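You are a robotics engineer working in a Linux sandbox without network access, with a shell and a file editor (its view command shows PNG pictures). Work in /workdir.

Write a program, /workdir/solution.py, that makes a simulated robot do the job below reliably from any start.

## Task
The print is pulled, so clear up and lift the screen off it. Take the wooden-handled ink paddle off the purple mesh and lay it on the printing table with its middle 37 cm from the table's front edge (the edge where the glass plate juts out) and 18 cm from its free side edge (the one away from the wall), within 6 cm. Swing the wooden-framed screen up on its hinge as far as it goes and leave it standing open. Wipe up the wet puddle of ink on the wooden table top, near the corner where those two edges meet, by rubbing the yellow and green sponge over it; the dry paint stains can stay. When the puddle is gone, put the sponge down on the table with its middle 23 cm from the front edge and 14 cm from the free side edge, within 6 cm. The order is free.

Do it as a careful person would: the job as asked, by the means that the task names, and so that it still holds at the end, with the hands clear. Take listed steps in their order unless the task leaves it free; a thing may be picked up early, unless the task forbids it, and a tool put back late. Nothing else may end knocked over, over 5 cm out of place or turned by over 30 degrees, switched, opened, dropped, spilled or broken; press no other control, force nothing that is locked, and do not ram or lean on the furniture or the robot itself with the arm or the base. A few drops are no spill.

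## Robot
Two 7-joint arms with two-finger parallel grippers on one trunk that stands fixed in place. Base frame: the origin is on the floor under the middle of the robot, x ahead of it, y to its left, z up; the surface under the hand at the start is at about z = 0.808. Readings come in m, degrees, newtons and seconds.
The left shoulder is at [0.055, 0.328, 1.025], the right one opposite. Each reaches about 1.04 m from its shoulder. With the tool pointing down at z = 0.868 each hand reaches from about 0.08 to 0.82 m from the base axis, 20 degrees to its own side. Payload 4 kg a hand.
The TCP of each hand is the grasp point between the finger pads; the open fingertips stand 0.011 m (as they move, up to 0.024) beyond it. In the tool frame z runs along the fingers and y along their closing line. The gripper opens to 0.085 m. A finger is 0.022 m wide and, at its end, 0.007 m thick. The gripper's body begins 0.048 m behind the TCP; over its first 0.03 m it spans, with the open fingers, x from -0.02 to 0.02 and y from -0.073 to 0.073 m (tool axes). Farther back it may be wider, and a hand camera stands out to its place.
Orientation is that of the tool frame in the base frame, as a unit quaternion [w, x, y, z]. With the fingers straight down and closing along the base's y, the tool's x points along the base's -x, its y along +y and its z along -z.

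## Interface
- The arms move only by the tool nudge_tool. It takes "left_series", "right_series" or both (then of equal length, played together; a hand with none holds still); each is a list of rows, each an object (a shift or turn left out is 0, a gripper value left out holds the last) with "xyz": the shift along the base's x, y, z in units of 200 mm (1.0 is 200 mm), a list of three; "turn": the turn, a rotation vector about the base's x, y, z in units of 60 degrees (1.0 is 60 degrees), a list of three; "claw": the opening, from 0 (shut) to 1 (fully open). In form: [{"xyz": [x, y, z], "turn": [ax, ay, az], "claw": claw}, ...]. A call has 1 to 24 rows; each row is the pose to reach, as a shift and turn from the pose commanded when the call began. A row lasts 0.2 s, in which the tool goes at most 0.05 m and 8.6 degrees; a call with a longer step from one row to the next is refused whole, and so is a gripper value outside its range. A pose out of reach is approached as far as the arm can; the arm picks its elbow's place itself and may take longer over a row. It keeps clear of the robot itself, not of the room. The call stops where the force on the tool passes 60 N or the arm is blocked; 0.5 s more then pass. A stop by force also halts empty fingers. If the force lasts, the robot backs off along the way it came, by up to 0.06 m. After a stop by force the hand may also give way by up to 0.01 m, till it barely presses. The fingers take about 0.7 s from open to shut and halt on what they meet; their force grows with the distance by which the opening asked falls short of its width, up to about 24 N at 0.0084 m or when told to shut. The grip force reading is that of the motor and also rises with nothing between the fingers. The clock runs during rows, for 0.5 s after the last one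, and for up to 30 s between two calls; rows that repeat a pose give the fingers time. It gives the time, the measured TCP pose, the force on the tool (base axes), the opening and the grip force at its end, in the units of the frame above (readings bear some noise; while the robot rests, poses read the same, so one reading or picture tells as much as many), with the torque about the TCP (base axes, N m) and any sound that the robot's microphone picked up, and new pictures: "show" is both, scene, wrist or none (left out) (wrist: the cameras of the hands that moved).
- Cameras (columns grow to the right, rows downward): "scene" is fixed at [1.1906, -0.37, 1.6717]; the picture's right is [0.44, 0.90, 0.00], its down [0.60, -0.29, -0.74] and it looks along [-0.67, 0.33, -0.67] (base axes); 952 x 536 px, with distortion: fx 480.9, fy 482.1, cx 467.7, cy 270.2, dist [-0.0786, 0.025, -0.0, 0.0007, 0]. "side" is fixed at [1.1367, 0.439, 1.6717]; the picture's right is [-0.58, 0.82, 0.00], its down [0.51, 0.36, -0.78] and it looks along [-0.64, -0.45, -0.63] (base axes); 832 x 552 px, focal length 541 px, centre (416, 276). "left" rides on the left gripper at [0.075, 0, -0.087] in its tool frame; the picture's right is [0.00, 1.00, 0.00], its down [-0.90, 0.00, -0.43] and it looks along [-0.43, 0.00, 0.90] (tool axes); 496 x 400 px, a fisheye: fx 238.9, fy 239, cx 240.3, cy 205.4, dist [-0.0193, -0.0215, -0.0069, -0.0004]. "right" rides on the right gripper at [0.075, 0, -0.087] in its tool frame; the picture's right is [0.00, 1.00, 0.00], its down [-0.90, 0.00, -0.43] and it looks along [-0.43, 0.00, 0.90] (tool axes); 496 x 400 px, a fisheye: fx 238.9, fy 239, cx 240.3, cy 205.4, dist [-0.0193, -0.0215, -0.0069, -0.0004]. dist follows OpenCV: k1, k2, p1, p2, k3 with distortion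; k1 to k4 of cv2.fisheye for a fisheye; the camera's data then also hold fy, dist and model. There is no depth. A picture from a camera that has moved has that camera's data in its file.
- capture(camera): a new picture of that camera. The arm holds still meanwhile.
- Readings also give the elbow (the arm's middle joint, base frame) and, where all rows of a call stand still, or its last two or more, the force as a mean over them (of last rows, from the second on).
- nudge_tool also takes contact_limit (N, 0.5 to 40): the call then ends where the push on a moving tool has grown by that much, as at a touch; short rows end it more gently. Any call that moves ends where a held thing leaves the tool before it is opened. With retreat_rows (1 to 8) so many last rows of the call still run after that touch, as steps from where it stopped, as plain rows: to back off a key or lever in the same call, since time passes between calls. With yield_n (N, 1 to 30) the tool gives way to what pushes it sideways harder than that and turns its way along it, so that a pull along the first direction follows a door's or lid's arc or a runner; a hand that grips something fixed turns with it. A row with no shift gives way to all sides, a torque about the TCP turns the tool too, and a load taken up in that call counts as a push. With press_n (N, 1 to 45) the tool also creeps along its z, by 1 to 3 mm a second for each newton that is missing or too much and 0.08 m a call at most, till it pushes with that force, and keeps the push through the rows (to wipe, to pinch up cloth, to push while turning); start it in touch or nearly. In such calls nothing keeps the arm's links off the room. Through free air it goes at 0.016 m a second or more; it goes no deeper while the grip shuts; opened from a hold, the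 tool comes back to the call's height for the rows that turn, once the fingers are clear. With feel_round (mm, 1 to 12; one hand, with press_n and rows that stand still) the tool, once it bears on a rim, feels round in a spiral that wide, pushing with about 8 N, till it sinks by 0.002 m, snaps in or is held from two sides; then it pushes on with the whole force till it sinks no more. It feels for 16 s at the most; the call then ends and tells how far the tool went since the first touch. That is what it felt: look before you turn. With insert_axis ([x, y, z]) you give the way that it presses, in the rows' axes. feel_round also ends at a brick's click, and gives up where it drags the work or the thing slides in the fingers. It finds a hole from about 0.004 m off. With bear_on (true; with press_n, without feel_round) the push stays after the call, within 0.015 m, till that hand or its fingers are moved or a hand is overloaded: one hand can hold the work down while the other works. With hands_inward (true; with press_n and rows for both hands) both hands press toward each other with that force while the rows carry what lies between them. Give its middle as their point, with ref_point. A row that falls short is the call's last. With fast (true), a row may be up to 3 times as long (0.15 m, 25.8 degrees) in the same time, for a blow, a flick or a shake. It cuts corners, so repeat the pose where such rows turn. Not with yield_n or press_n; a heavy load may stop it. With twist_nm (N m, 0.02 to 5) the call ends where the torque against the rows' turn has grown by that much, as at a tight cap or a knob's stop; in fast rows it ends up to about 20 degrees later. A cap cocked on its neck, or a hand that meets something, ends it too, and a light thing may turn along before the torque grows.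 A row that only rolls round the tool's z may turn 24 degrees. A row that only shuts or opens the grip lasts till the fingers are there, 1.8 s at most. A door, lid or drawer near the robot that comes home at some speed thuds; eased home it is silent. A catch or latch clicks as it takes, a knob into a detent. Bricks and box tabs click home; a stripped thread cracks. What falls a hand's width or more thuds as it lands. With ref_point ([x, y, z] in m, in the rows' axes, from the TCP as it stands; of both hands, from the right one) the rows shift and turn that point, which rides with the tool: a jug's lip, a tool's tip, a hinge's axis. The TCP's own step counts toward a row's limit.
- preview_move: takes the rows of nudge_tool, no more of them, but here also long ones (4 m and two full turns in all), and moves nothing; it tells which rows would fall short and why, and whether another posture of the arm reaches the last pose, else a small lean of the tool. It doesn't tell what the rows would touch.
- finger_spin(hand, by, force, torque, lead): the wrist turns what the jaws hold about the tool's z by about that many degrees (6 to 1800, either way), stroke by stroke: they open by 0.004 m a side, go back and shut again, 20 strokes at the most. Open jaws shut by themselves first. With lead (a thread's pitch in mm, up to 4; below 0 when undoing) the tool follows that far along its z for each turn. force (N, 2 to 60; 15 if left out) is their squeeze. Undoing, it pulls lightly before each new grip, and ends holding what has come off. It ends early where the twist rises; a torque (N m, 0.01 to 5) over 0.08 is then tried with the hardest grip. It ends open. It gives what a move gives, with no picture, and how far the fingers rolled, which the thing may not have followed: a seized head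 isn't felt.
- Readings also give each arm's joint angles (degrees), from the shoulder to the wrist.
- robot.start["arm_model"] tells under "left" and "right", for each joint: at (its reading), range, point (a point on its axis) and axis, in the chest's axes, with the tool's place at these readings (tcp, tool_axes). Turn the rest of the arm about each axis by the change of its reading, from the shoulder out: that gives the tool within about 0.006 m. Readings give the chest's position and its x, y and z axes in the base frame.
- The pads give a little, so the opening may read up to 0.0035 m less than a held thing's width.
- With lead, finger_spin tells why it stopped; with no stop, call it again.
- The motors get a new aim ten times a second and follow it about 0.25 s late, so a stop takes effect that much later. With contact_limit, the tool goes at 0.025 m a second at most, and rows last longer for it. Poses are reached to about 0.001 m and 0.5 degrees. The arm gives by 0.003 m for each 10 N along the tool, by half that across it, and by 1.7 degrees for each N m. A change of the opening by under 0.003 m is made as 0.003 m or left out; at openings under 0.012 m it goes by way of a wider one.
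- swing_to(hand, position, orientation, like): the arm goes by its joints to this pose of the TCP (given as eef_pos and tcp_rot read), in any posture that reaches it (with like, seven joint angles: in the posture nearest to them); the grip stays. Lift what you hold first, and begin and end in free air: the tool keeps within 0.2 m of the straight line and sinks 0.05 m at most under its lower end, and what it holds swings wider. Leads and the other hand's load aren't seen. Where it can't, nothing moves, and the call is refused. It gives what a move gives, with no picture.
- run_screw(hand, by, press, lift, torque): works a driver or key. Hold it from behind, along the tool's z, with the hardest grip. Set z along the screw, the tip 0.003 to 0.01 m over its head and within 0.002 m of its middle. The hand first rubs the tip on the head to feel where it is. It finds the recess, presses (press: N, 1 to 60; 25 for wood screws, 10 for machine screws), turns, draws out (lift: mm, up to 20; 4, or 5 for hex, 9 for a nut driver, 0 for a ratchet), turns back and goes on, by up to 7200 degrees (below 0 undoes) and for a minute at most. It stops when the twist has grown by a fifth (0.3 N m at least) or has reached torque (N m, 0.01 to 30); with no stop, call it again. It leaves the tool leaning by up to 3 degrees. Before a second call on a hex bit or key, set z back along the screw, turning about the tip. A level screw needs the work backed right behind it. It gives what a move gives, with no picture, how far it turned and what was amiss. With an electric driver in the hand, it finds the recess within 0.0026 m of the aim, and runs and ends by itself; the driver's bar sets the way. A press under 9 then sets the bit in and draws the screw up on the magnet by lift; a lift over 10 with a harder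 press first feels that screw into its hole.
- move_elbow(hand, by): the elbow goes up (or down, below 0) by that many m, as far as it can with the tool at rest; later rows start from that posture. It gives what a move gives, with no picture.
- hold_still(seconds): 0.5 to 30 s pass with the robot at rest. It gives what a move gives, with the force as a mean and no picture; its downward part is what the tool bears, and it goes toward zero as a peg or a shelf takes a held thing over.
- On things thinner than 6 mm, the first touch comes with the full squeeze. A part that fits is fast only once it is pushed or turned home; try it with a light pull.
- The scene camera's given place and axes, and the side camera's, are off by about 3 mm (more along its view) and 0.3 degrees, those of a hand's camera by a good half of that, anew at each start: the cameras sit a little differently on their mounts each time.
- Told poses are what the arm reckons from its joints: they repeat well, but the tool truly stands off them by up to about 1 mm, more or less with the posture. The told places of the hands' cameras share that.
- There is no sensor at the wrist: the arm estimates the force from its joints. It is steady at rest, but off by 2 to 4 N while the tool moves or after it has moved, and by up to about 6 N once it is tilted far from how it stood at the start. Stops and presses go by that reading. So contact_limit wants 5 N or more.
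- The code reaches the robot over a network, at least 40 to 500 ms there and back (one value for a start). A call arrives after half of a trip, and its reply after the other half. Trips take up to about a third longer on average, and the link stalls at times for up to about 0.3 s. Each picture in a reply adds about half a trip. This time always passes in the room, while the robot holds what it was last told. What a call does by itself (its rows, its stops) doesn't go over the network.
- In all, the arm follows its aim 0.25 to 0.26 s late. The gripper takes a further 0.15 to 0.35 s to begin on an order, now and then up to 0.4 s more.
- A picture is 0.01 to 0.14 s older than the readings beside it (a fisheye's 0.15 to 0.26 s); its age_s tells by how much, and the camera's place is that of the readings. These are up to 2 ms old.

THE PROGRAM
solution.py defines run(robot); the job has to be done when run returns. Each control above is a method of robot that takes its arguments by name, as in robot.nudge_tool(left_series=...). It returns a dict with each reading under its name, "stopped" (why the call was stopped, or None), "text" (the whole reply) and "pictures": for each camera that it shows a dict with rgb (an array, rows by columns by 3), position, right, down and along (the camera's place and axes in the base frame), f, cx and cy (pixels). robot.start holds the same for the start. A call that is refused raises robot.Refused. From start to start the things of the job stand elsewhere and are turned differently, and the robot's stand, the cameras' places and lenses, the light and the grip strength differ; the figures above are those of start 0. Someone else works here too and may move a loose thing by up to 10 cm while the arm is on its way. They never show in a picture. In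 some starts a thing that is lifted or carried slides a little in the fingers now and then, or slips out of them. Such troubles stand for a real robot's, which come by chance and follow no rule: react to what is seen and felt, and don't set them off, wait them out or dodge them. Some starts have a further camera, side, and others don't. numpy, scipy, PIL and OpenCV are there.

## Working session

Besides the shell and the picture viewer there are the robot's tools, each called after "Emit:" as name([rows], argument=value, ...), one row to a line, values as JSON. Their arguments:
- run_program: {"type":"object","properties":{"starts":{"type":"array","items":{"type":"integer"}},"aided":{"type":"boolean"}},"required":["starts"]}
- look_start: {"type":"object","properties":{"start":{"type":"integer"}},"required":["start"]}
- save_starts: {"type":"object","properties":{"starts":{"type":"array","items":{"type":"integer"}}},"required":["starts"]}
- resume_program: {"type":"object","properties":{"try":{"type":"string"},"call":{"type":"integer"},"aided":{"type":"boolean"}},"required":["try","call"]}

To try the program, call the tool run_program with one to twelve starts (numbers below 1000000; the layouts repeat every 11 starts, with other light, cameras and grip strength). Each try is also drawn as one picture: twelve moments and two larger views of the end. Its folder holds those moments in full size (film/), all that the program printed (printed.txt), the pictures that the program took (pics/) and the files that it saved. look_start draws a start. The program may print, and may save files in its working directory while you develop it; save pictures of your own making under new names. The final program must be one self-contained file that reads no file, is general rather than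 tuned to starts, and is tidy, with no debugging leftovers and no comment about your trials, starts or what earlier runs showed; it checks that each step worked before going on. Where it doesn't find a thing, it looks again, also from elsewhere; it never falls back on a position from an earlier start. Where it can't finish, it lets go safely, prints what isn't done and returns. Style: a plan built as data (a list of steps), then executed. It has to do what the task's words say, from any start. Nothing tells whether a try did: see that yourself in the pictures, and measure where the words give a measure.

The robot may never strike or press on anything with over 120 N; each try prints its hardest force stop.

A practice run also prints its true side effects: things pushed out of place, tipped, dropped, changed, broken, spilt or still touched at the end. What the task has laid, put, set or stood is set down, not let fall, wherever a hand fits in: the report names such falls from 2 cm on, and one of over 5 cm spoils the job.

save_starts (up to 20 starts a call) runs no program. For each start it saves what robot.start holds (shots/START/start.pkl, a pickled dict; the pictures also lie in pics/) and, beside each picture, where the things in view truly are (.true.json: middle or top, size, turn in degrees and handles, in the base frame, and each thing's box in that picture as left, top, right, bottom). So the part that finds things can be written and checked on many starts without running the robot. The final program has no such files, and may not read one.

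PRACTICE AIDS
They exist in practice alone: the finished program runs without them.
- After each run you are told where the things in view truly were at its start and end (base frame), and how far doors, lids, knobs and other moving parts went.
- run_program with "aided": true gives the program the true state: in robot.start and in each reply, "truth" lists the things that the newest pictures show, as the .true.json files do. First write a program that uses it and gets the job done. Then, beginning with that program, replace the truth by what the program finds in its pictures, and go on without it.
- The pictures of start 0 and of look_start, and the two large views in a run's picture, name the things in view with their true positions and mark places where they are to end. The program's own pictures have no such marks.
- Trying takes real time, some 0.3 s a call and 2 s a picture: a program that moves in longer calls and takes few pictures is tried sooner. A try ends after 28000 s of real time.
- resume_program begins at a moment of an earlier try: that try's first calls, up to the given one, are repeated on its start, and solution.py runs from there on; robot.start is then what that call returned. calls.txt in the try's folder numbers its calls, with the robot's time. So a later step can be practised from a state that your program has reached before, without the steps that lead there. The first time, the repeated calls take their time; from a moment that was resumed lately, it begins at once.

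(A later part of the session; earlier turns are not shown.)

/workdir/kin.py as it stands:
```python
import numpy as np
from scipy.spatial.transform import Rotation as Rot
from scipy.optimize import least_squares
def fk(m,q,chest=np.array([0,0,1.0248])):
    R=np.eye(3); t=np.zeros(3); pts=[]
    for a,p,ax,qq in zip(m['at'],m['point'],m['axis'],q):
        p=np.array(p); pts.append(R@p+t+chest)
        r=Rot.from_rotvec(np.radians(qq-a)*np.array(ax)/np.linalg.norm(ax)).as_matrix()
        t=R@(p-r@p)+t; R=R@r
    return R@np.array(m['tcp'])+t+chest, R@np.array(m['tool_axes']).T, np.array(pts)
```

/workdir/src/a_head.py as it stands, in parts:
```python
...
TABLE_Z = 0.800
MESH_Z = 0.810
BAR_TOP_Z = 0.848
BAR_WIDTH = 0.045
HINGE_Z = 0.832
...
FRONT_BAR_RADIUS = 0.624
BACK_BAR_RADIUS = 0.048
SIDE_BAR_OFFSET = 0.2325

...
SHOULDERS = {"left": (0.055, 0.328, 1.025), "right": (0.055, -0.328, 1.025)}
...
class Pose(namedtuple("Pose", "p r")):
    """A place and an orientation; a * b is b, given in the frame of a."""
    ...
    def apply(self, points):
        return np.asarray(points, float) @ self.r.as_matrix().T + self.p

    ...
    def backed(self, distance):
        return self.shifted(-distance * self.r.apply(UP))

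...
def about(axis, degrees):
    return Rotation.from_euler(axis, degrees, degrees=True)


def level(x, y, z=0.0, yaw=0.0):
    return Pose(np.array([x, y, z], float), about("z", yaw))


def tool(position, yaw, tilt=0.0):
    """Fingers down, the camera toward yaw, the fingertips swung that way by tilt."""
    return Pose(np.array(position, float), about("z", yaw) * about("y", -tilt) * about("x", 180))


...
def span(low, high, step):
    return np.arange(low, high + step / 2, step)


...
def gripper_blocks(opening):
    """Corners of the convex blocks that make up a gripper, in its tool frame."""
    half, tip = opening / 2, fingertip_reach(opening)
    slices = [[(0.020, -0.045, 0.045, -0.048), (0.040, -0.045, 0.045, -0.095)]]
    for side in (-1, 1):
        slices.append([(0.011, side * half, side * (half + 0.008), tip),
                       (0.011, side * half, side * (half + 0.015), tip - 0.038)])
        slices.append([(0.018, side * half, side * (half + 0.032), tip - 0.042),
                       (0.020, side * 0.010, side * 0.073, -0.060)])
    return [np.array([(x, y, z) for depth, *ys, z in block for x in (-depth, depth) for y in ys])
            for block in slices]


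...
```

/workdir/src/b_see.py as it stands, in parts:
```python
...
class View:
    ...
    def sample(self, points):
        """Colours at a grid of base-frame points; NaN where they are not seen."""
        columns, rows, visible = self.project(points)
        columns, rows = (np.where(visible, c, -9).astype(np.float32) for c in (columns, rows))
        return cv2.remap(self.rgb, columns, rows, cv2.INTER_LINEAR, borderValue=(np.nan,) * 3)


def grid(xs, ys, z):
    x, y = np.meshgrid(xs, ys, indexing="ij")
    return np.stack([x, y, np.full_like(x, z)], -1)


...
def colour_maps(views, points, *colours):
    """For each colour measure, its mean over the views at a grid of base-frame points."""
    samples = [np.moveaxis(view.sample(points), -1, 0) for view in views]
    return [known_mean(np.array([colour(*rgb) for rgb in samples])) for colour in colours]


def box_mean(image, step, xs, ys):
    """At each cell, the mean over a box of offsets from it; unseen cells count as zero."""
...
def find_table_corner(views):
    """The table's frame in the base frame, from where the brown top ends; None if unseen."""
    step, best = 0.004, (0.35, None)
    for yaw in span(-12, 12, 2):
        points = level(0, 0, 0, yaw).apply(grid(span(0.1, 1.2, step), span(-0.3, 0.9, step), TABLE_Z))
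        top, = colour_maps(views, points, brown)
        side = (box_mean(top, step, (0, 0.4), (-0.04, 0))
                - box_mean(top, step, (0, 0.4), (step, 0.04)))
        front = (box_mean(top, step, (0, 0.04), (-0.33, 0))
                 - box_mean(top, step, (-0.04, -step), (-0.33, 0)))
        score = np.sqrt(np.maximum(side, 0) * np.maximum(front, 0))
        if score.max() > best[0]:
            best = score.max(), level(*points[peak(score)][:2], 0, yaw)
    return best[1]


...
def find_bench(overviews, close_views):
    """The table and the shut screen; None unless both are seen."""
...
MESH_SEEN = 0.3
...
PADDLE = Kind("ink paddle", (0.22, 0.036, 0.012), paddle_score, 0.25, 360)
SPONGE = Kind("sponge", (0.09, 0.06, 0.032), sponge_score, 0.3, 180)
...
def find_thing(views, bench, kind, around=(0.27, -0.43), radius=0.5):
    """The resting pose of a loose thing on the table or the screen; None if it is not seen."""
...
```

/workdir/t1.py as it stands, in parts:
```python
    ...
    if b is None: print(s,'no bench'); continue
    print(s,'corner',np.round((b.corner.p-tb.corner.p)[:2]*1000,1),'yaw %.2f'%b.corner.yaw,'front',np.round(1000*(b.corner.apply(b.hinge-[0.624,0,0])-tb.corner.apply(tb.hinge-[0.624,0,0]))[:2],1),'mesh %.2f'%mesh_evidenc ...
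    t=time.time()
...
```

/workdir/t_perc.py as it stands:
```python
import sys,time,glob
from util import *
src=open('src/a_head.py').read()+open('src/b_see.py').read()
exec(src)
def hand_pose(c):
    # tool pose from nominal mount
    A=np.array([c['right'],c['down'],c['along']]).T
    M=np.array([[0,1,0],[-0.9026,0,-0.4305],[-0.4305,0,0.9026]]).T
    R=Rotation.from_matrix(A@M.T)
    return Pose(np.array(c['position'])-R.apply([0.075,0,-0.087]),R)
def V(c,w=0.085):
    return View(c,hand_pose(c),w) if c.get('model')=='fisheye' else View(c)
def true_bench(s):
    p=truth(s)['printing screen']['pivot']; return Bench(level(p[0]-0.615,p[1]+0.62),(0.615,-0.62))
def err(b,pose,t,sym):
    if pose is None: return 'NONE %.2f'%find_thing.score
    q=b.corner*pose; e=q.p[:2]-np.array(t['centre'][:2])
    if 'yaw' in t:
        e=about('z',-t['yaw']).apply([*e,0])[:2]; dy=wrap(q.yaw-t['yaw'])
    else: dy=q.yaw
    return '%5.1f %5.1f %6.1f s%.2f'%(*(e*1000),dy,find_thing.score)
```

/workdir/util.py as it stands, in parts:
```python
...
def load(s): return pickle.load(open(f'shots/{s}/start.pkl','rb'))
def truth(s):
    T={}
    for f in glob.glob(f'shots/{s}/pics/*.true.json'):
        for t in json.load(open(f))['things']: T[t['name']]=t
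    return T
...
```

```bash
cd /workdir && python - <<'E'
s=open('src/a_head.py').read()
s=s.replace("BAR_TOP_Z = 0.848","BAR_TOP_Z = 0.842").replace("BAR_WIDTH = 0.045","BAR_WIDTH = 0.042").replace("BACK_BAR_RADIUS = 0.048","BACK_BAR_RADIUS = 0.057").replace("SIDE_BAR_OFFSET = 0.2325","SIDE_BAR_OFFSET = 0.239")
s=s.replace("slices = [[(0.020, -0.045, 0.045, -0.048), (0.040, -0.045, 0.045, -0.095)]]","slices = [[(0.020, -0.035, 0.035, -0.052), (0.038, -0.038, 0.038, -0.075)]]")
s=s.replace("(0.018, side * half, side * (half + 0.032), tip - 0.042)","(0.016, side * half, side * (half + 0.030), tip - 0.044)")
open('src/a_head.py','w').write(s)
s=open('src/b_see.py').read()
s=s.replace("""span(-0.3, 0.9, step), TABLE_Z))
        top, = colour_maps(views, points, brown)""","""span(-0.6, 0.8, step), TABLE_Z))
        top, tint = colour_maps(views, points, brown, purple)""")
s=s.replace("""        score = np.sqrt(np.maximum(side, 0) * np.maximum(front, 0))
""","""        mesh = box_mean(tint, step, (0.15, 0.5), (-0.48, -0.44))
        score = np.sqrt(np.maximum(side, 0) * np.maximum(front, 0)) * (mesh > MESH_SEEN)
""")
s=s.replace("step, best = 0.004, (0.35, None)","step, best = 0.004, (0.2, None)")
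s=s.replace("    return best[1]\n","    find_table_corner.score = best[0]\n    return best[1]\n")
open('src/b_see.py','w').write(s)
E
sed -i "s/'mesh %.2f'%mesh_evidence(fx+\[L,R\],b,0)/'mesh %.2f c %.2f'%(mesh_evidence(fx+[L,R],b,0),find_table_corner.score)/" t1.py; python t1.py
cat > t4.py <<'E'
from t_perc import *
for s in range(40):
    d=load(s); T=truth(s); tb=true_bench(s)
    fx=[V(d['pictures']['scene'])]; W=[V(d['pictures'][h]) for h in ('left','right')]
    b=find_bench(fx+W,W)
    if b is None: print(s,'no bench'); continue
    print(s,np.round((b.corner.p-tb.corner.p)[:2]*1000,1),'yaw %.2f'%b.corner.yaw,'front',np.round(1000*(b.corner.apply(b.hinge-[0.624,0,0])-tb.corner.apply(tb.hinge-[0.624,0,0]))[:2],1),'c %.2f'%find_table_corner.score,end=' | ')
    print('P',err(b,find_thing(fx,b,PADDLE),T['ink paddle'],360),end=' | ')
    print('S',err(b,find_thing(fx,b,SPONGE),T['sponge'],180))
E
python t4.py
```

```text
0 corner [-2.  0.] yaw 0.00 front [1.  1.5] mesh 0.90 c 0.74 t0.7 | P  -3.0  -3.0   -0.4 s0.75 t2.7 | H  -1.0   1.0    0.0 s0.79 | S  -1.5   2.2   56.3 s0.99
2 corner [ 0. -2.] yaw 0.00 front [ 0.5 -1. ] mesh 0.96 c 0.63 t0.8 | P  -3.2   1.3    0.6 s0.65 t2.9 | H   1.1   2.9    0.6 s0.59 | S  -1.2  -0.4   16.5 s0.99
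3 corner [ 2. -2.] yaw -0.25 front [0.5 3.5] mesh 0.91 c 0.74 t0.8 | P  -3.4   0.6    0.7 s0.70 t2.6 | H  -6.0  -1.1    0.3 s0.80 | S   0.5   1.1   60.9 s1.00
8 corner [2. 2.] yaw 0.25 front [ 1.5 -3. ] mesh 0.91 c 0.70 t0.9 | P   3.7  -3.6   -0.9 s0.74 t2.3 | H  -4.9   0.2   -1.2 s0.66 | S  -0.6   4.1    0.6 s1.00
9 corner [6. 0.] yaw 0.00 front [0.5 2. ] mesh 0.74 c 0.61 t0.7 | P  -4.4  -2.3   -1.1 s0.71 t2.5 | H  -7.1   0.5   -0.4 s0.81 | S  -3.0   2.0   88.1 s1.00
12 corner [ 4. -2.] yaw 0.25 front [ 1.5 -1.5] mesh 0.70 c 0.65 t0.7 | P  -0.9   0.1   -0.6 s0.64 t2.5 | H   0.9  -1.1    0.2 s0.77 | S   8.8  -3.0  154.4 s1.00
17 corner [ 2. -4.] yaw -0.25 front [2.  0.5] mesh 0.90 c 0.78 t0.7 | P  -2.7   0.6    0.1 s0.71 t2.8 | H  -4.0   0.9   -0.0 s0.59 | S  -0.1   0.0    7.9 s1.00
21 corner [ 2. -6.] yaw 0.25 front [1. 1.] mesh 0.81 c 0.76 t0.8 | P  -4.6  -1.9   -0.2 s0.72 t2.7 | H   2.9  -2.1   -0.2 s0.78 | S  -0.1  -1.7   72.6 s1.00
23 corner [ 4. -2.] yaw -0.25 front [-0.5  2.5] mesh 0.96 c 0.56 t0.8 | P  -1.5   0.1   -0.2 s0.59 t2.6 | H   0.9   0.3    0.2 s0.65 | S  -1.8   1.0  153.8 s1.00
27 corner [0. 4.] yaw -0.25 front [-2.   4.5] mesh 0.95 c 0.69 t0.8 | P  -1.5   5.1   -1.2 s0.76 t2.7 | H  -1.0   3.1    0.1 s0.77 | S  -0.2   4.5  125.3 s0.99
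29 corner [4. 2.] yaw 0.00 front [1.5 0. ] mesh 0.96 c 0.69 t0.8 | P  -7.2  -0.7   -0.1 s0.73 t2.6 | H  -0.9   1.0   -0.5 s0.77 | S  -4.4   4.9   86.3 s0.99
37 corner [ 0. -2.] yaw -0.25 front [-1.   2.5] mesh 0.88 c 0.57 t0.7 | P   2.2   0.8    0.1 s0.74 t2.5 | H  -5.1  -1.9   -0.8 s0.72 | S  -0.5   0.7  143.8 s1.00
0 [-6. -4.] yaw 0.00 front [-1.5 -1. ] c 0.62 | P   2.0  -1.0   -0.4 s0.72 | S  -2.4  -2.7   57.4 s1.00
1 [ 1.1 -2.6] yaw -0.50 front [-0.5 -4. ] c 0.54 | P  -2.0  -6.9   -0.1 s0.80 | S   3.5  -7.0  154.4 s1.00
2 [-8. -2.] yaw 0.00 front [0.5 5. ] c 0.47 | P  -3.3   2.4    0.6 s0.76 | S   0.3  -0.4   17.6 s1.00
3 [-0.6  3.8] yaw -0.25 front [-2.3 -2.6] c 0.62 | P   1.8   9.5    0.1 s0.81 | S   5.9  -7.1   60.1 s0.99
4 [-8. -6.] yaw 0.25 front [ 1.  -1.5] c 0.52 | P  -6.2   1.5   -0.3 s0.76 | S   5.0  -6.8  144.7 s0.99
5 [-8. -4.] yaw 0.00 front [ 0.5 -1.5] c 0.64 | P  -1.6  -2.1   -0.5 s0.79 | S  -1.4  -1.4  125.2 s1.00
6 [ 5.5 13.6] yaw 0.00 front [ 1.3 -0.7] c 0.39 | P  -5.9   3.2   -0.5 s0.76 | S   4.0  -2.2    7.1 s1.00
7 [-4. -2.] yaw -0.50 front [0.  1.5] c 0.55 | P  -3.0   4.7    0.1 s0.75 | S   3.6  -1.1   86.5 s1.00
8 [-2. -6.] yaw 0.25 front [-4.5 -1.5] c 0.57 | P   4.3  -5.4   -0.6 s0.77 | S   2.3   3.1    1.0 s1.00
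9 [-6. -4.] yaw 0.00 front [ 2.5 -2.5] c 0.47 | P -14.7   3.6   -0.0 s0.77 | S  10.0  -3.0   90.7 s1.00
10 [-6. -6.] yaw 0.25 front [ 0.5 -1.5] c 0.52 | P  -3.7  -9.6    1.1 s0.69 | S   1.1  -5.7   74.5 s1.00
11 [-6.  0.] yaw 0.00 front [ 0. -2.] c 0.65 | P  -1.0   0.0   -0.4 s0.80 | S  -1.7  -3.0   56.3 s1.00
12 [-8. -2.] yaw 0.25 front [-3.5 -1. ] c 0.51 | P  -0.6   4.2   -0.6 s0.78 | S   0.2   2.0  154.5 s1.00
13 [-8. -6.] yaw -0.25 front [-1.5 -4.5] c 0.63 | P   3.0   4.5   -0.1 s0.79 | S  -2.6  -5.2   16.6 s1.00
14 [-0.5  7.8] yaw 0.00 front [-2.1 -1.1] c 0.47 | P  -4.9  -2.0    0.6 s0.80 | S  -0.3   1.1   60.8 s1.00
15 [-8.  2.] yaw 0.00 front [0.5 0.5] c 0.46 | P  -2.9  -1.5    0.6 s0.80 | S   0.9  -0.2  144.0 s1.00
16 [-4.  0.] yaw 0.00 front [-0.5  0. ] c 0.71 | P   3.8   2.6   -0.9 s0.81 | S   3.8   1.0  126.0 s1.00
17 [-10.  -8.] yaw 0.00 front [ 0.5 -1.5] c 0.70 | P  -1.1   7.8   -0.1 s0.74 | S  -1.3  -7.9    5.2 s1.00
18 [-8. -2.] yaw -0.25 front [-1.   0.5] c 0.60 | P  -4.7   0.1   -0.3 s0.78 | S  -2.2   1.8   86.4 s1.00
19 [ 3.  -4.9] yaw -0.25 front [-2.1  2.7] c 0.67 | P -15.4   7.2    0.4 s0.55 | S  -1.9 -15.2   -0.2 s1.00
20 [-6.  0.] yaw 0.25 front [ 1.5 -5.5] c 0.69 | P  -5.1  -1.2   -0.2 s0.80 | S   1.3   1.5   90.0 s1.00
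21 [-0.6  3.8] yaw -0.25 front [-2.3  2.4] c 0.59 | P  -8.9  -6.3   -0.2 s0.79 | S   2.7  -9.4   72.8 s1.00
22 [-6.  0.] yaw 0.50 front [ 0.  -2.4] c 0.46 | P  -5.8  12.8   -1.0 s0.79 | S  11.8  -1.4   56.4 s0.99
23 [-8. -6.] yaw 0.25 front [-1.5 -1.5] c 0.43 | P  -2.6  -6.4   -0.6 s0.75 | S   2.5 -11.7  153.2 s0.99
24 [1.4 5.4] yaw 0.00 front [-1.7 -0.9] c 0.62 | P  -4.4   3.9    1.0 s0.74 | S   1.7  -0.8   17.6 s1.00
25 [-0.6  3.8] yaw 0.25 front [-2.2 -2.5] c 0.51 | P  -2.8   4.5    0.1 s0.82 | S   4.2  -1.7   60.6 s1.00
26 [-4. -2.] yaw 0.25 front [ 0. -4.] c 0.61 | P  -6.1  -1.2    0.2 s0.78 | S   5.4  -2.6  144.7 s1.00
27 [-8.  4.] yaw 0.00 front [-1.5 -1.5] c 0.48 | P  -2.0   6.8   -0.9 s0.78 | S  -0.0   4.6  124.5 s1.00
28 [-6.  0.] yaw -0.25 front [ 2.5 -3.5] c 0.71 | P  -1.0   9.1   -0.3 s0.75 | S  -4.2  -4.6    8.1 s1.00
29 [1.4 5.4] yaw 0.00 front [-0.2 -0.9] c 0.51 | P -11.6   2.7   -0.9 s0.80 | S   4.9   7.0   86.3 s1.00
30 [-2. -6.] yaw 0.00 front [-1.  0.] c 0.70 | P  -3.9  -7.9    0.4 s0.77 | S   8.0  -0.0    0.0 s1.00
31 [-8.1 -5.5] yaw 0.00 front [ 1.  -2.5] c 0.36 | P  -7.2   1.5   -0.7 s0.68 | S   7.9  -0.5   89.2 s1.00
32 [-10.  -6.] yaw 0.25 front [-0. -1.] c 0.54 | P  -7.3  -6.2   -0.2 s0.81 | S   2.2  -6.2   72.6 s1.00
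33 [-2.  0.] yaw -0.75 front [1.  3.5] c 0.57 | P  -7.0   1.8   -0.8 s0.79 | S   1.1   0.7   56.6 s0.99
34 [-8. -2.] yaw 0.50 front [-0.  -1.9] c 0.59 | P  -1.9  -1.7   -0.3 s0.79 | S   0.2  -1.1  155.0 s1.00
35 [-4. -6.] yaw 0.00 front [ 0.5 -0.5] c 0.61 | P  -3.7   3.8   -0.1 s0.80 | S   2.9  -4.6   16.5 s1.00
36 [-4.6  3.9] yaw 0.00 front [-17.3  -1.9] c 0.46 | P  -3.4  -4.6    0.6 s0.81 | S  -3.4  -1.1   60.4 s1.00
37 [-2.6  5.6] yaw -1.00 front [-4.3  2.9] c 0.45 | P -199.7 -136.4  -49.4 s0.72 | S   4.9  -8.4  145.3 s0.99
38 [-4. -4.] yaw -0.25 front [ 1.5 -5.5] c 0.70 | P  -2.3   3.4   -1.2 s0.79 | S  -1.1  -1.2  125.1 s0.99
39 [-10.  -4.] yaw 0.50 front [-0.5 -3.4] c 0.65 | P   2.1   2.3   -0.0 s0.76 | S  -3.4  -0.4    6.5 s1.00
```

```bash
cd /workdir && cat > t5.py <<'E'
from t_perc import *
s=37
d=load(s); T=truth(s); b=true_bench(s)
fx=[V(d['pictures']['scene'])]
p=find_thing(fx,b,PADDLE); print(p.p,p.yaw,find_thing.score)
pts=b.corner.apply(grid(span(-0.1,0.65,0.0015),span(-0.95,0.05,0.0015),0.82))
im=np.nan_to_num(fx[0].sample(pts)).astype('u1'); o,=colour_maps(fx,pts,orange)
e=p.apply([[-0.11,0,0],[0.11,0,0]]); q=[(int((y+0.95)/0.0015),int((x+0.1)/0.0015)) for x,y,_ in e]
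cv2.circle(im,q[0],4,(255,0,0)); cv2.circle(im,q[1],4,(0,255,0))
Image.fromarray(np.hstack([im,np.dstack([np.clip(np.nan_to_num(o)*4+60,0,255).astype('u1')]*3)])).save('o.png')
E
python t5.py
```

```text
[ 0.54525166 -0.5665194   0.842     ] 84.80000000000001 0.7279691026965261
```

View /workdir/o.png

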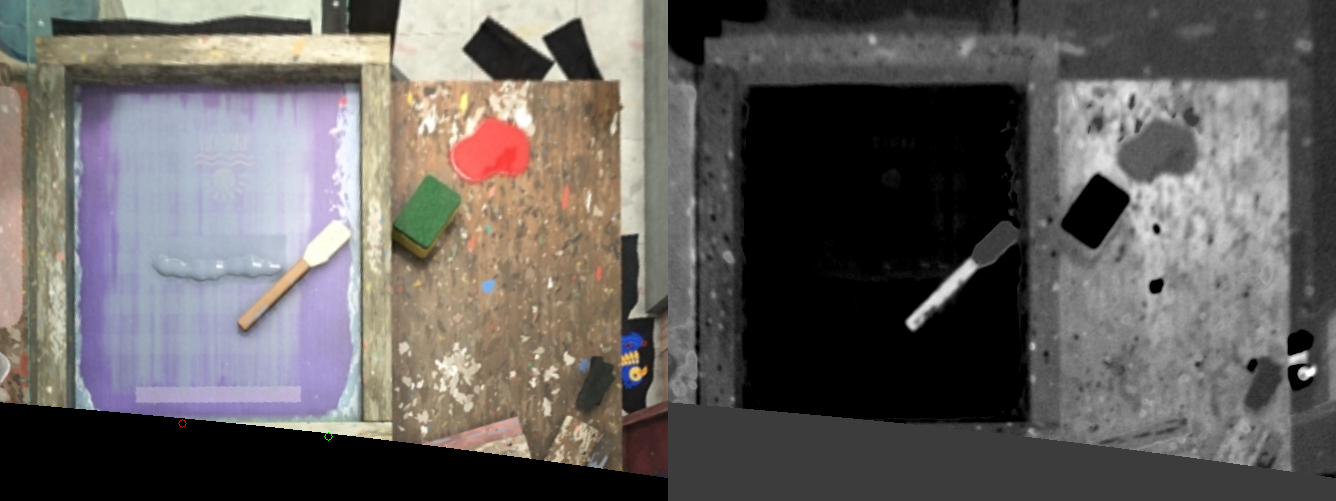

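```bash
cd /workdir && ls runs/007_start3 runs/007_start3/pics runs/006_start0/pics runs/008_start1/pics | tr '\n' ' '; cat runs/007_start3/printed.txt | cut -c1-260; cat runs/007_start3/calls.txt | cut -c1-200
```

```text
runs/006_start0/pics: 000_left.json 000_left.png 000_right.json 000_right.png 000_scene.json 000_scene.png 000_side.json 000_side.png 011_left.json 011_left.png 012_left.json 012_left.png 016_left.json 016_left.png 018_left.json 018_left.png 018_scene.json 018_scene.png 021_left.json 021_left.png 023_left.json 023_left.png 023_scene.json 023_scene.png 026_left.json 026_left.png 028_left.json 028_left.png 028_scene.json 028_scene.png 030_left.json 030_left.png 032_left.json 032_left.png 032_scene.json 032_scene.png  runs/007_start3: calls.txt film film.png pics printed.txt solution.py  runs/007_start3/pics: 000_left.json 000_left.png 000_right.json 000_right.png 000_scene.json 000_scene.png 000_side.json 000_side.png 011_right.json 011_right.png 011_scene.json 011_scene.png 012_left.json 012_left.png 012_scene.json 012_scene.png 013_left.json 013_left.png 013_scene.json 013_scene.png 014_left.json 014_left.png 014_scene.json 014_scene.png 016_scene.json 016_scene.png 017_right.json 017_right.png 017_scene.json 017_scene.png 018_left.json 018_left.png 018_scene.json 018_scene.png 019_left.json 019_left.png 019_scene.json 019_scene.png 020_left.json 020_left.png 020_scene.json 020_scene.png 021_left.json 021_left.png 021_scene.json 021_scene.png 022_left.json 022_left.png 022_scene.json 022_scene.png 023_left.json 023_left.png 023_scene.json 023_scene.png 024_left.json 024_left.png 024_scene.json 024_scene.png 025_left.json 025_left.png 025_scene.json 025_scene.png 026_left.json 026_left.png 026_scene.json 026_scene.png 027_left.json 027_left.png 027_scene.json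 027_scene.png 028_left.json 028_left.png 028_scene.json 028_scene.png 030_scene.json 030_scene.png 031_left.json 031_left.png 031_scene.json 031_scene.png  runs/008_start1/pics: 000_left.json 000_left.png 000_right.json 000_right.png 000_scene.json 000_scene.png 000_side.json 000_side.png 003_left.json 003_left.png 004_left.json 004_left.png 007_left.json 007_left.png 009_left.json 009_left.png 012_left.json 012_left.png 012_scene.json 012_scene.png 013_left.json 013_left.png 013_scene.json 013_scene.png 014_left.json 014_left.png 014_scene.json 014_scene.png 015_left.json 015_left.png 015_scene.json 015_scene.png 016_left.json 016_left.png 016_scene.json 016_scene.png 017_left.json 017_left.png 017_scene.json 017_scene.png 018_left.json 018_left.png 018_scene.json 018_scene.png 019_left.json 019_left.png 019_scene.json 019_scene.png 020_left.json 020_left.png 020_scene.json 020_scene.png 021_left.json 021_left.png 021_scene.json 021_scene.png 024_left.json 024_left.png 024_scene.json 024_scene.png swing left None 8.5 [0.4995, 0.2998, 1.0798] [2.7, 17.5, -1.3, 79.2, 0.3, 82.9, -4.2] [-1.2, 1.0, -0.1]
swing right None 16.7 [0.4997, -0.3301, 1.0798] [-1.7, 17.8, -2.1, 78.7, 0.5, 83.6, -0.4] [-0.4, -0.2, 0.5]
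right at [ 0.521  -0.3001  0.932 ] err 0.0001 0.4 F [0.1, 0.7, 1.6] T [-0.35, -0.19, 0.08] w 0.0752 0.1 [13.9, 27.3, 15.2, 93.5, -7.8, 60.5, -86.6] 
right at [ 0.5204 -0.3002  0.8397] err 0.0007 0.1 F [-1.2, -0.9, 0.5] T [-0.16, -0.11, 0.12] w 0.0752 0.1 [12.5, 34.9, 13.5, 100.6, -10.8, 45.9, -83.7] 
right claw 0 w 0.0428 40.8 F [0.1, 0.5, -0.1] [0.5214, -0.3001, 0.8402]
left at [0.4728 0.0716 0.9758] err 0.0009 0.2 F [-1.1, 1.6, 2.1] T [0.3, 0.38, 0.04] w 0.0 33.0 [-46.2, 85.0, -67.4, 140.1, 38.3, -39.3, 60.2] 
right at [ 0.5446 -0.3001  1.0014] err 0.0003 0.2 F [1.0, 0.2, -6.8] T [-0.24, -0.24, -0.1] w 0.0428 41.1 [10.7, 37.6, 15.6, 63.8, -8.7, 94.5, -86.6] 
left at [0.4838 0.0549 0.9449] err 0.0009 0.3 F [-1.4, 1.0, 1.7] T [0.24, 0.29, 0.08] w 0.0 33.1 [-42.9, 90.1, -64.8, 136.9, 40.2, -40.1, 63.0] 
left at [ 0.5184 -0.0059  0.9456] err 0.0002 0.3 F [-2.4, 1.4, 3.9] T [0.39, 0.65, 0.24] w 0.0 33.3 [-31.5, 88.7, -66.7, 129.4, 34.9, -43.6, 62.2] 
left at [ 0.5222 -0.006   0.9596] err 0.0007 0.3 F [-1.3, 1.9, 0.2] T [0.2, 0.34, -0.12] w 0.0 32.2 [-31.5, 86.3, -68.1, 129.4, 33.2, -42.9, 61.0] 
right claw 0.88 w 0.0748 0.2 F [-1.5, -0.5, -1.1] [0.5451, -0.3003, 1.0022]
15.0
right at [ 0.3298 -0.4006  1.1195] err 0.0008 0.2 F [0.2, 0.0, 0.7] T [-0.11, 0.09, -0.01] w 0.0748 0.0 [6.6, -5.5, 19.2, 98.0, 1.8, 87.4, -77.7] 
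left at [ 0.5541 -0.0079  1.0622] err 0.0005 0.4 F [-1.5, -0.4, 0.4] T [0.43, 0.46, 0.12] w 0.0 33.2 [-29.4, 72.6, -76.4, 128.6, 18.9, -47.6, 57.8] 
25 25.1 
left at [ 0.6036 -0.0112  1.1561] err 0.0006 0.4 F [-2.9, 0.3, 0.7] T [0.43, 0.52, -0.05] w 0.0 32.3 [-28.4, 61.9, -81.9, 120.1, 8.9, -45.0, 54.1] 
35 35.0 
left at [ 0.6349 -0.0118  1.1989] err 0.0010 0.2 F [-2.7, 2.1, 0.9] T [0.33, 0.57, -0.16] w 0.0 33.2 [-27.4, 58.2, -83.1, 114.0, 5.1, -42.8, 54.0] 
40 40.0 
left at [ 0.6696 -0.0133  1.2409] err 0.0006 0.1 F [-3.3, 2.9, 1.1] T [0.23, 0.46, -0.2] w 0.0 33.4 [-25.3, 54.7, -82.5, 106.5, 1.8, -40.1, 53.2] 
45 45.1 
left at [ 0.7082 -0.0147  1.2778] err 0.0001 0.3 F [-2.7, 1.0, 2.4] T [0.24, 0.54, -0.05] w 0.0 33.3 [-22.5, 52.8, -81.2, 97.9, -1.4, -36.3, 54.2] 
50 50.0 
left at [ 0.7499 -0.0161  1.3124] err 0.0006 0.1 F [-1.2, 2.0, 1.7] T [0.21, 0.4, -0.16] w 0.0 32.7 [-18.3, 51.9, -78.7, 88.2, -4.1, -33.2, 56.2] 
55 55.1 
left at [ 0.7944 -0.0172  1.3415] err 0.0005 0.3 F [-3.1, 1.2, 3.4] T [0.34, 0.73, -0.02] w 0.0 33.5 [-13.2, 51.8, -74.6, 77.4, -5.9, -29.5, 57.0] 
60 60.0 
left at [ 0.8415 -0.0191  1.368 ] err 0.0003 0.3 F [-0.6, 1.8, 3.7] T [0.27, 0.68, -0.09] w 0.0 32.6 [-7.0, 53.3, -70.8, 64.6, -8.2, -24.9, 60.5] 
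65 65.0 
left at [ 0.8609 -0.0187  1.3782] err 0.0008 0.2 F [-1.2, 2.3, 4.9] T [0.49, 0.81, -0.27] w 0.0 33.1 [-4.0, 53.6, -68.2, 58.7, -10.1, -22.8, 61.5] 
67 67.1 
STOP stopped in row 6 (left hand): the force on the tool changed by as much as was asked; the commanded pose now lies on the row's line, as far along as the tool got
left at [ 0.8699 -0.0186  1.3832] err 0.0315 1.9 F [-2.8, 0.6, 1.8] T [0.15, 0.47, 0.13] w 0.0 33.1 [-2.7, 54.3, -67.4, 55.8, -9.5, -21.9, 61.6] 
68.0
tip err [(67.5, array([-0.0042, -0.0006, -0.0015])), (68, array([ 0.0006, -0.0007,  0.0012])), (68.5, array([ 0.0054, -0.0008,  0.004 ]))]
left at [0.785  0.0262 1.3582] err 0.0013 0.5 F [-1.3, 2.0, 3.8] T [0.55, 0.7, -0.27] w 0.0 32.4 [-17.0, 48.5, -74.5, 82.6, -6.8, -36.3, 55.7] 
68.0
left at [0.4994 0.2001 1.15  ] err 0.0006 0.4 F [-2.7, 1.5, 3.6] T [0.14, 0.13, 0.19] w 0.0 33.3 [-111.1, 18.7, -124.7, 124.7, -26.1, 10.1, 46.4] 
1 8.5 s swing_to
2 16.7 s swing_to
3 19.7 s nudge_tool
4 20.9 s nudge_tool
5 22.8 s nudge_tool
6 28.0 s nudge_tool
7 31.6 s nudge_tool
8 32.5 s nudge_tool
9 34.0 s nudge_tool
10 34.9 s nudge_tool
11 36.8 s nudge_tool
12 36.9 s capture
13 39.5 s nudge_tool
14 42.2 s nudge_tool
15 44.9 s nudge_tool
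16 46.6 s nudge_tool
17 48.3 s nudge_tool
18 50.2 s nudge_tool
19 51.9 s nudge_tool
20 53.6 s nudge_tool
21 55.3 s nudge_tool
22 56.4 s nudge_tool
23 58.3 s nudge_tool
24 59.6 s nudge_tool
25 63.4 s hold_still
26 63.4 s capture
27 66.5 s nudge_tool
```

```bash
cd /workdir && cat > ik1.py <<'E'
from kin import *
from util import *
exec(open('src/a_head.py').read())
m=load(0)['arm_model']['left']; print(m['range'])
def ik(pose,q0):
    def f(q):
        p,R,_=fk(m,q); return np.r_[(p-pose.p)*100,(Rotation.from_matrix(R)*pose.r.inv()).as_rotvec()*30,q[2]*0.01]
    r=least_squares(f,q0); return r.x,r.cost
for F,S in [(0.43,0.32),(0.43,0.42),(0.53,0.42),(0.53,0.32)]:
  for q0 in ([0,30,0,110,90,-80,0],[0,30,0,110,-90,80,0]):
    q=q0
    for th,back in [(15,0.1),(15,0),(30,0),(50,0),(68,0),(72,0)]:
        f=(th-15)/53; c=level(F,S).apply(Pose(np.array([0.615,-0.62,0.832]),about('y',th)).apply([-0.62,0.227,-0.022]))
        pose=tool(c,-80+52*f,90+15*f).backed(0.024+back)
        q,cst=ik(pose,q); P=fk(m,q)[2]
        print(F,S,th,np.round(q).astype(int),'%.2f'%cst,'elbow',np.round(P[3],2),'d %.3f'%np.linalg.norm(pose.backed(0.3095).p-SHOULDERS['left']))
E
python ik1.py
```

```text
[[-175.0, 175.0], [-126.0, 126.0], [-175.0, 175.0], [2.0, 145.0], [-175.0, 175.0], [-117.0, 117.0], [-175.0, 175.0]]
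0.43 0.32 15 [ -5  52   0 133  85 -90   4] 0.00 elbow [0.39 0.36 1.28] d 0.316
0.43 0.32 15 [ 13  52   0 128  67 -90   0] 0.00 elbow [0.38 0.26 1.29] d 0.340
0.43 0.32 30 [ 18  29   0 130  48 -80 -15] 0.00 elbow [0.26 0.27 1.39] d 0.327
0.43 0.32 50 [ 26  18   0 109  25 -51 -20] 0.00 elbow [0.18 0.28 1.43] d 0.437
0.43 0.32 68 [ 29  30   0  75  -2 -29   2] 0.00 elbow [0.25 0.23 1.39] d 0.592
0.43 0.32 72 [ 29  35   0  64 -12 -25  12] 0.00 elbow [0.27 0.22 1.37] d 0.630
0.43 0.32 15 [ -5  52   0 133 -95  90 185] 0.00 elbow [0.39 0.36 1.28] d 0.316
0.43 0.32 15 [  13   52    0  128 -113   90  180] 0.00 elbow [0.38 0.26 1.29] d 0.340
0.43 0.32 30 [  19   29    0  130 -133   80  165] 0.00 elbow [0.26 0.27 1.39] d 0.327
0.43 0.32 50 [  26   18    0  109 -155   51  160] 0.00 elbow [0.18 0.28 1.43] d 0.437
0.43 0.32 68 [  29   30    0   74 -182   29  182] 0.00 elbow [0.25 0.23 1.39] d 0.592
0.43 0.32 72 [  29   35    0   64 -192   25  193] 0.00 elbow [0.27 0.22 1.37] d 0.630
0.43 0.42 15 [-22  52   0 128 102 -90   0] 0.00 elbow [0.36 0.46 1.29] d 0.339
0.43 0.42 15 [ -5  52   0 129  85 -90   1] 0.00 elbow [0.39 0.36 1.29] d 0.333
0.43 0.42 30 [  0  28   0 133  65 -86 -17] 0.00 elbow [0.26 0.34 1.4 ] d 0.312
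0.43 0.42 50 [ 11  14   0 115  41 -58 -31] 0.00 elbow [0.16 0.32 1.43] d 0.409
0.43 0.42 68 [ 19  24   0  83  16 -34 -16] 0.00 elbow [0.23 0.28 1.41] d 0.557
0.43 0.42 72 [ 20  29   0  74   9 -29  -9] 0.00 elbow [0.25 0.27 1.39] d 0.594
0.43 0.42 15 [-22  52   0 129 -78  90 180] 0.00 elbow [0.36 0.46 1.29] d 0.339
0.43 0.42 15 [ -5  52   0 130 -95  90 181] 0.00 elbow [0.39 0.36 1.29] d 0.333
0.43 0.42 30 [   0   28    0  133 -115   86  163] 0.00 elbow [0.26 0.34 1.4 ] d 0.312
0.43 0.42 50 [  11   14    0  115 -139   58  149] 0.00 elbow [0.16 0.32 1.43] d 0.409
0.43 0.42 68 [  19   24    0   83 -164   34  164] 0.00 elbow [0.23 0.28 1.41] d 0.557
0.43 0.42 72 [  20   29    0   74 -171   29  171] 0.00 elbow [0.25 0.27 1.39] d 0.594
0.53 0.42 15 [-17  54   0 111  97 -92 -16] 0.00 elbow [0.38 0.44 1.27] d 0.432
0.53 0.42 15 [ -4  54   0 111  84 -88 -16] 0.00 elbow [0.4  0.36 1.27] d 0.432
0.53 0.42 30 [  0  35   0 115  66 -82 -27] 0.00 elbow [0.3  0.34 1.37] d 0.410
0.53 0.42 50 [  9  25   0  97  46 -55 -38] 0.00 elbow [0.24 0.31 1.4 ] d 0.497
0.53 0.42 68 [ 15  38   0  61  28 -26 -29] 0.00 elbow [0.31 0.27 1.36] d 0.641
0.53 0.42 72 [ 16  44   0  48  23 -19 -24] 0.00 elbow [0.34 0.25 1.33] d 0.678
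0.53 0.42 15 [-17  54   0 111 -83  92 165] 0.00 elbow [0.38 0.44 1.27] d 0.432
0.53 0.42 15 [ -4  54   0 111 -96  88 165] 0.00 elbow [0.4  0.36 1.27] d 0.432
0.53 0.42 30 [   0   35    0  115 -114   82  153] 0.00 elbow [0.3  0.34 1.37] d 0.410
0.53 0.42 50 [   9   25    0   97 -134   55  142] 0.00 elbow [0.24 0.31 1.4 ] d 0.497
0.53 0.42 68 [  15   38    0   61 -152   26  151] 0.00 elbow [0.31 0.27 1.36] d 0.641
0.53 0.42 72 [  16   44    0   48 -157   19  156] 0.00 elbow [0.34 0.25 1.33] d 0.678
0.53 0.32 15 [ -4  53   0 114  84 -89 -13] 0.00 elbow [0.4  0.36 1.28] d 0.414
0.53 0.32 15 [ 10  54   0 110  71 -84 -16] 0.00 elbow [0.4  0.28 1.27] d 0.437
0.53 0.32 30 [ 14  36   0 113  54 -75 -25] 0.00 elbow [0.3  0.28 1.37] d 0.421
0.53 0.32 50 [ 21  28   0  92  35 -47 -30] 0.00 elbow [0.25 0.26 1.39] d 0.520
0.53 0.32 68 [ 25  43   0  50  10 -19 -11] 0.00 elbow [0.33 0.21 1.33] d 0.671
0.53 0.32 72 [ 25  51   0  33  -5 -10   5] 0.00 elbow [0.36 0.2  1.29] d 0.710
0.53 0.32 15 [ -4  53   0 114 -96  89 167] 0.00 elbow [0.4  0.36 1.28] d 0.414
0.53 0.32 15 [  10   54    0  110 -109   84  165] 0.00 elbow [0.4  0.28 1.27] d 0.437
0.53 0.32 30 [  14   36    0  113 -126   75  155] 0.00 elbow [0.3  0.28 1.37] d 0.421
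0.53 0.32 50 [  21   28    0   92 -145   47  150] 0.00 elbow [0.25 0.26 1.39] d 0.520
0.53 0.32 68 [  25   43    0   50 -170   19  169] 0.00 elbow [0.33 0.21 1.33] d 0.671
0.53 0.32 72 [  25   51    0   32 -186   10  186] 0.00 elbow [0.36 0.2  1.29] d 0.710
```

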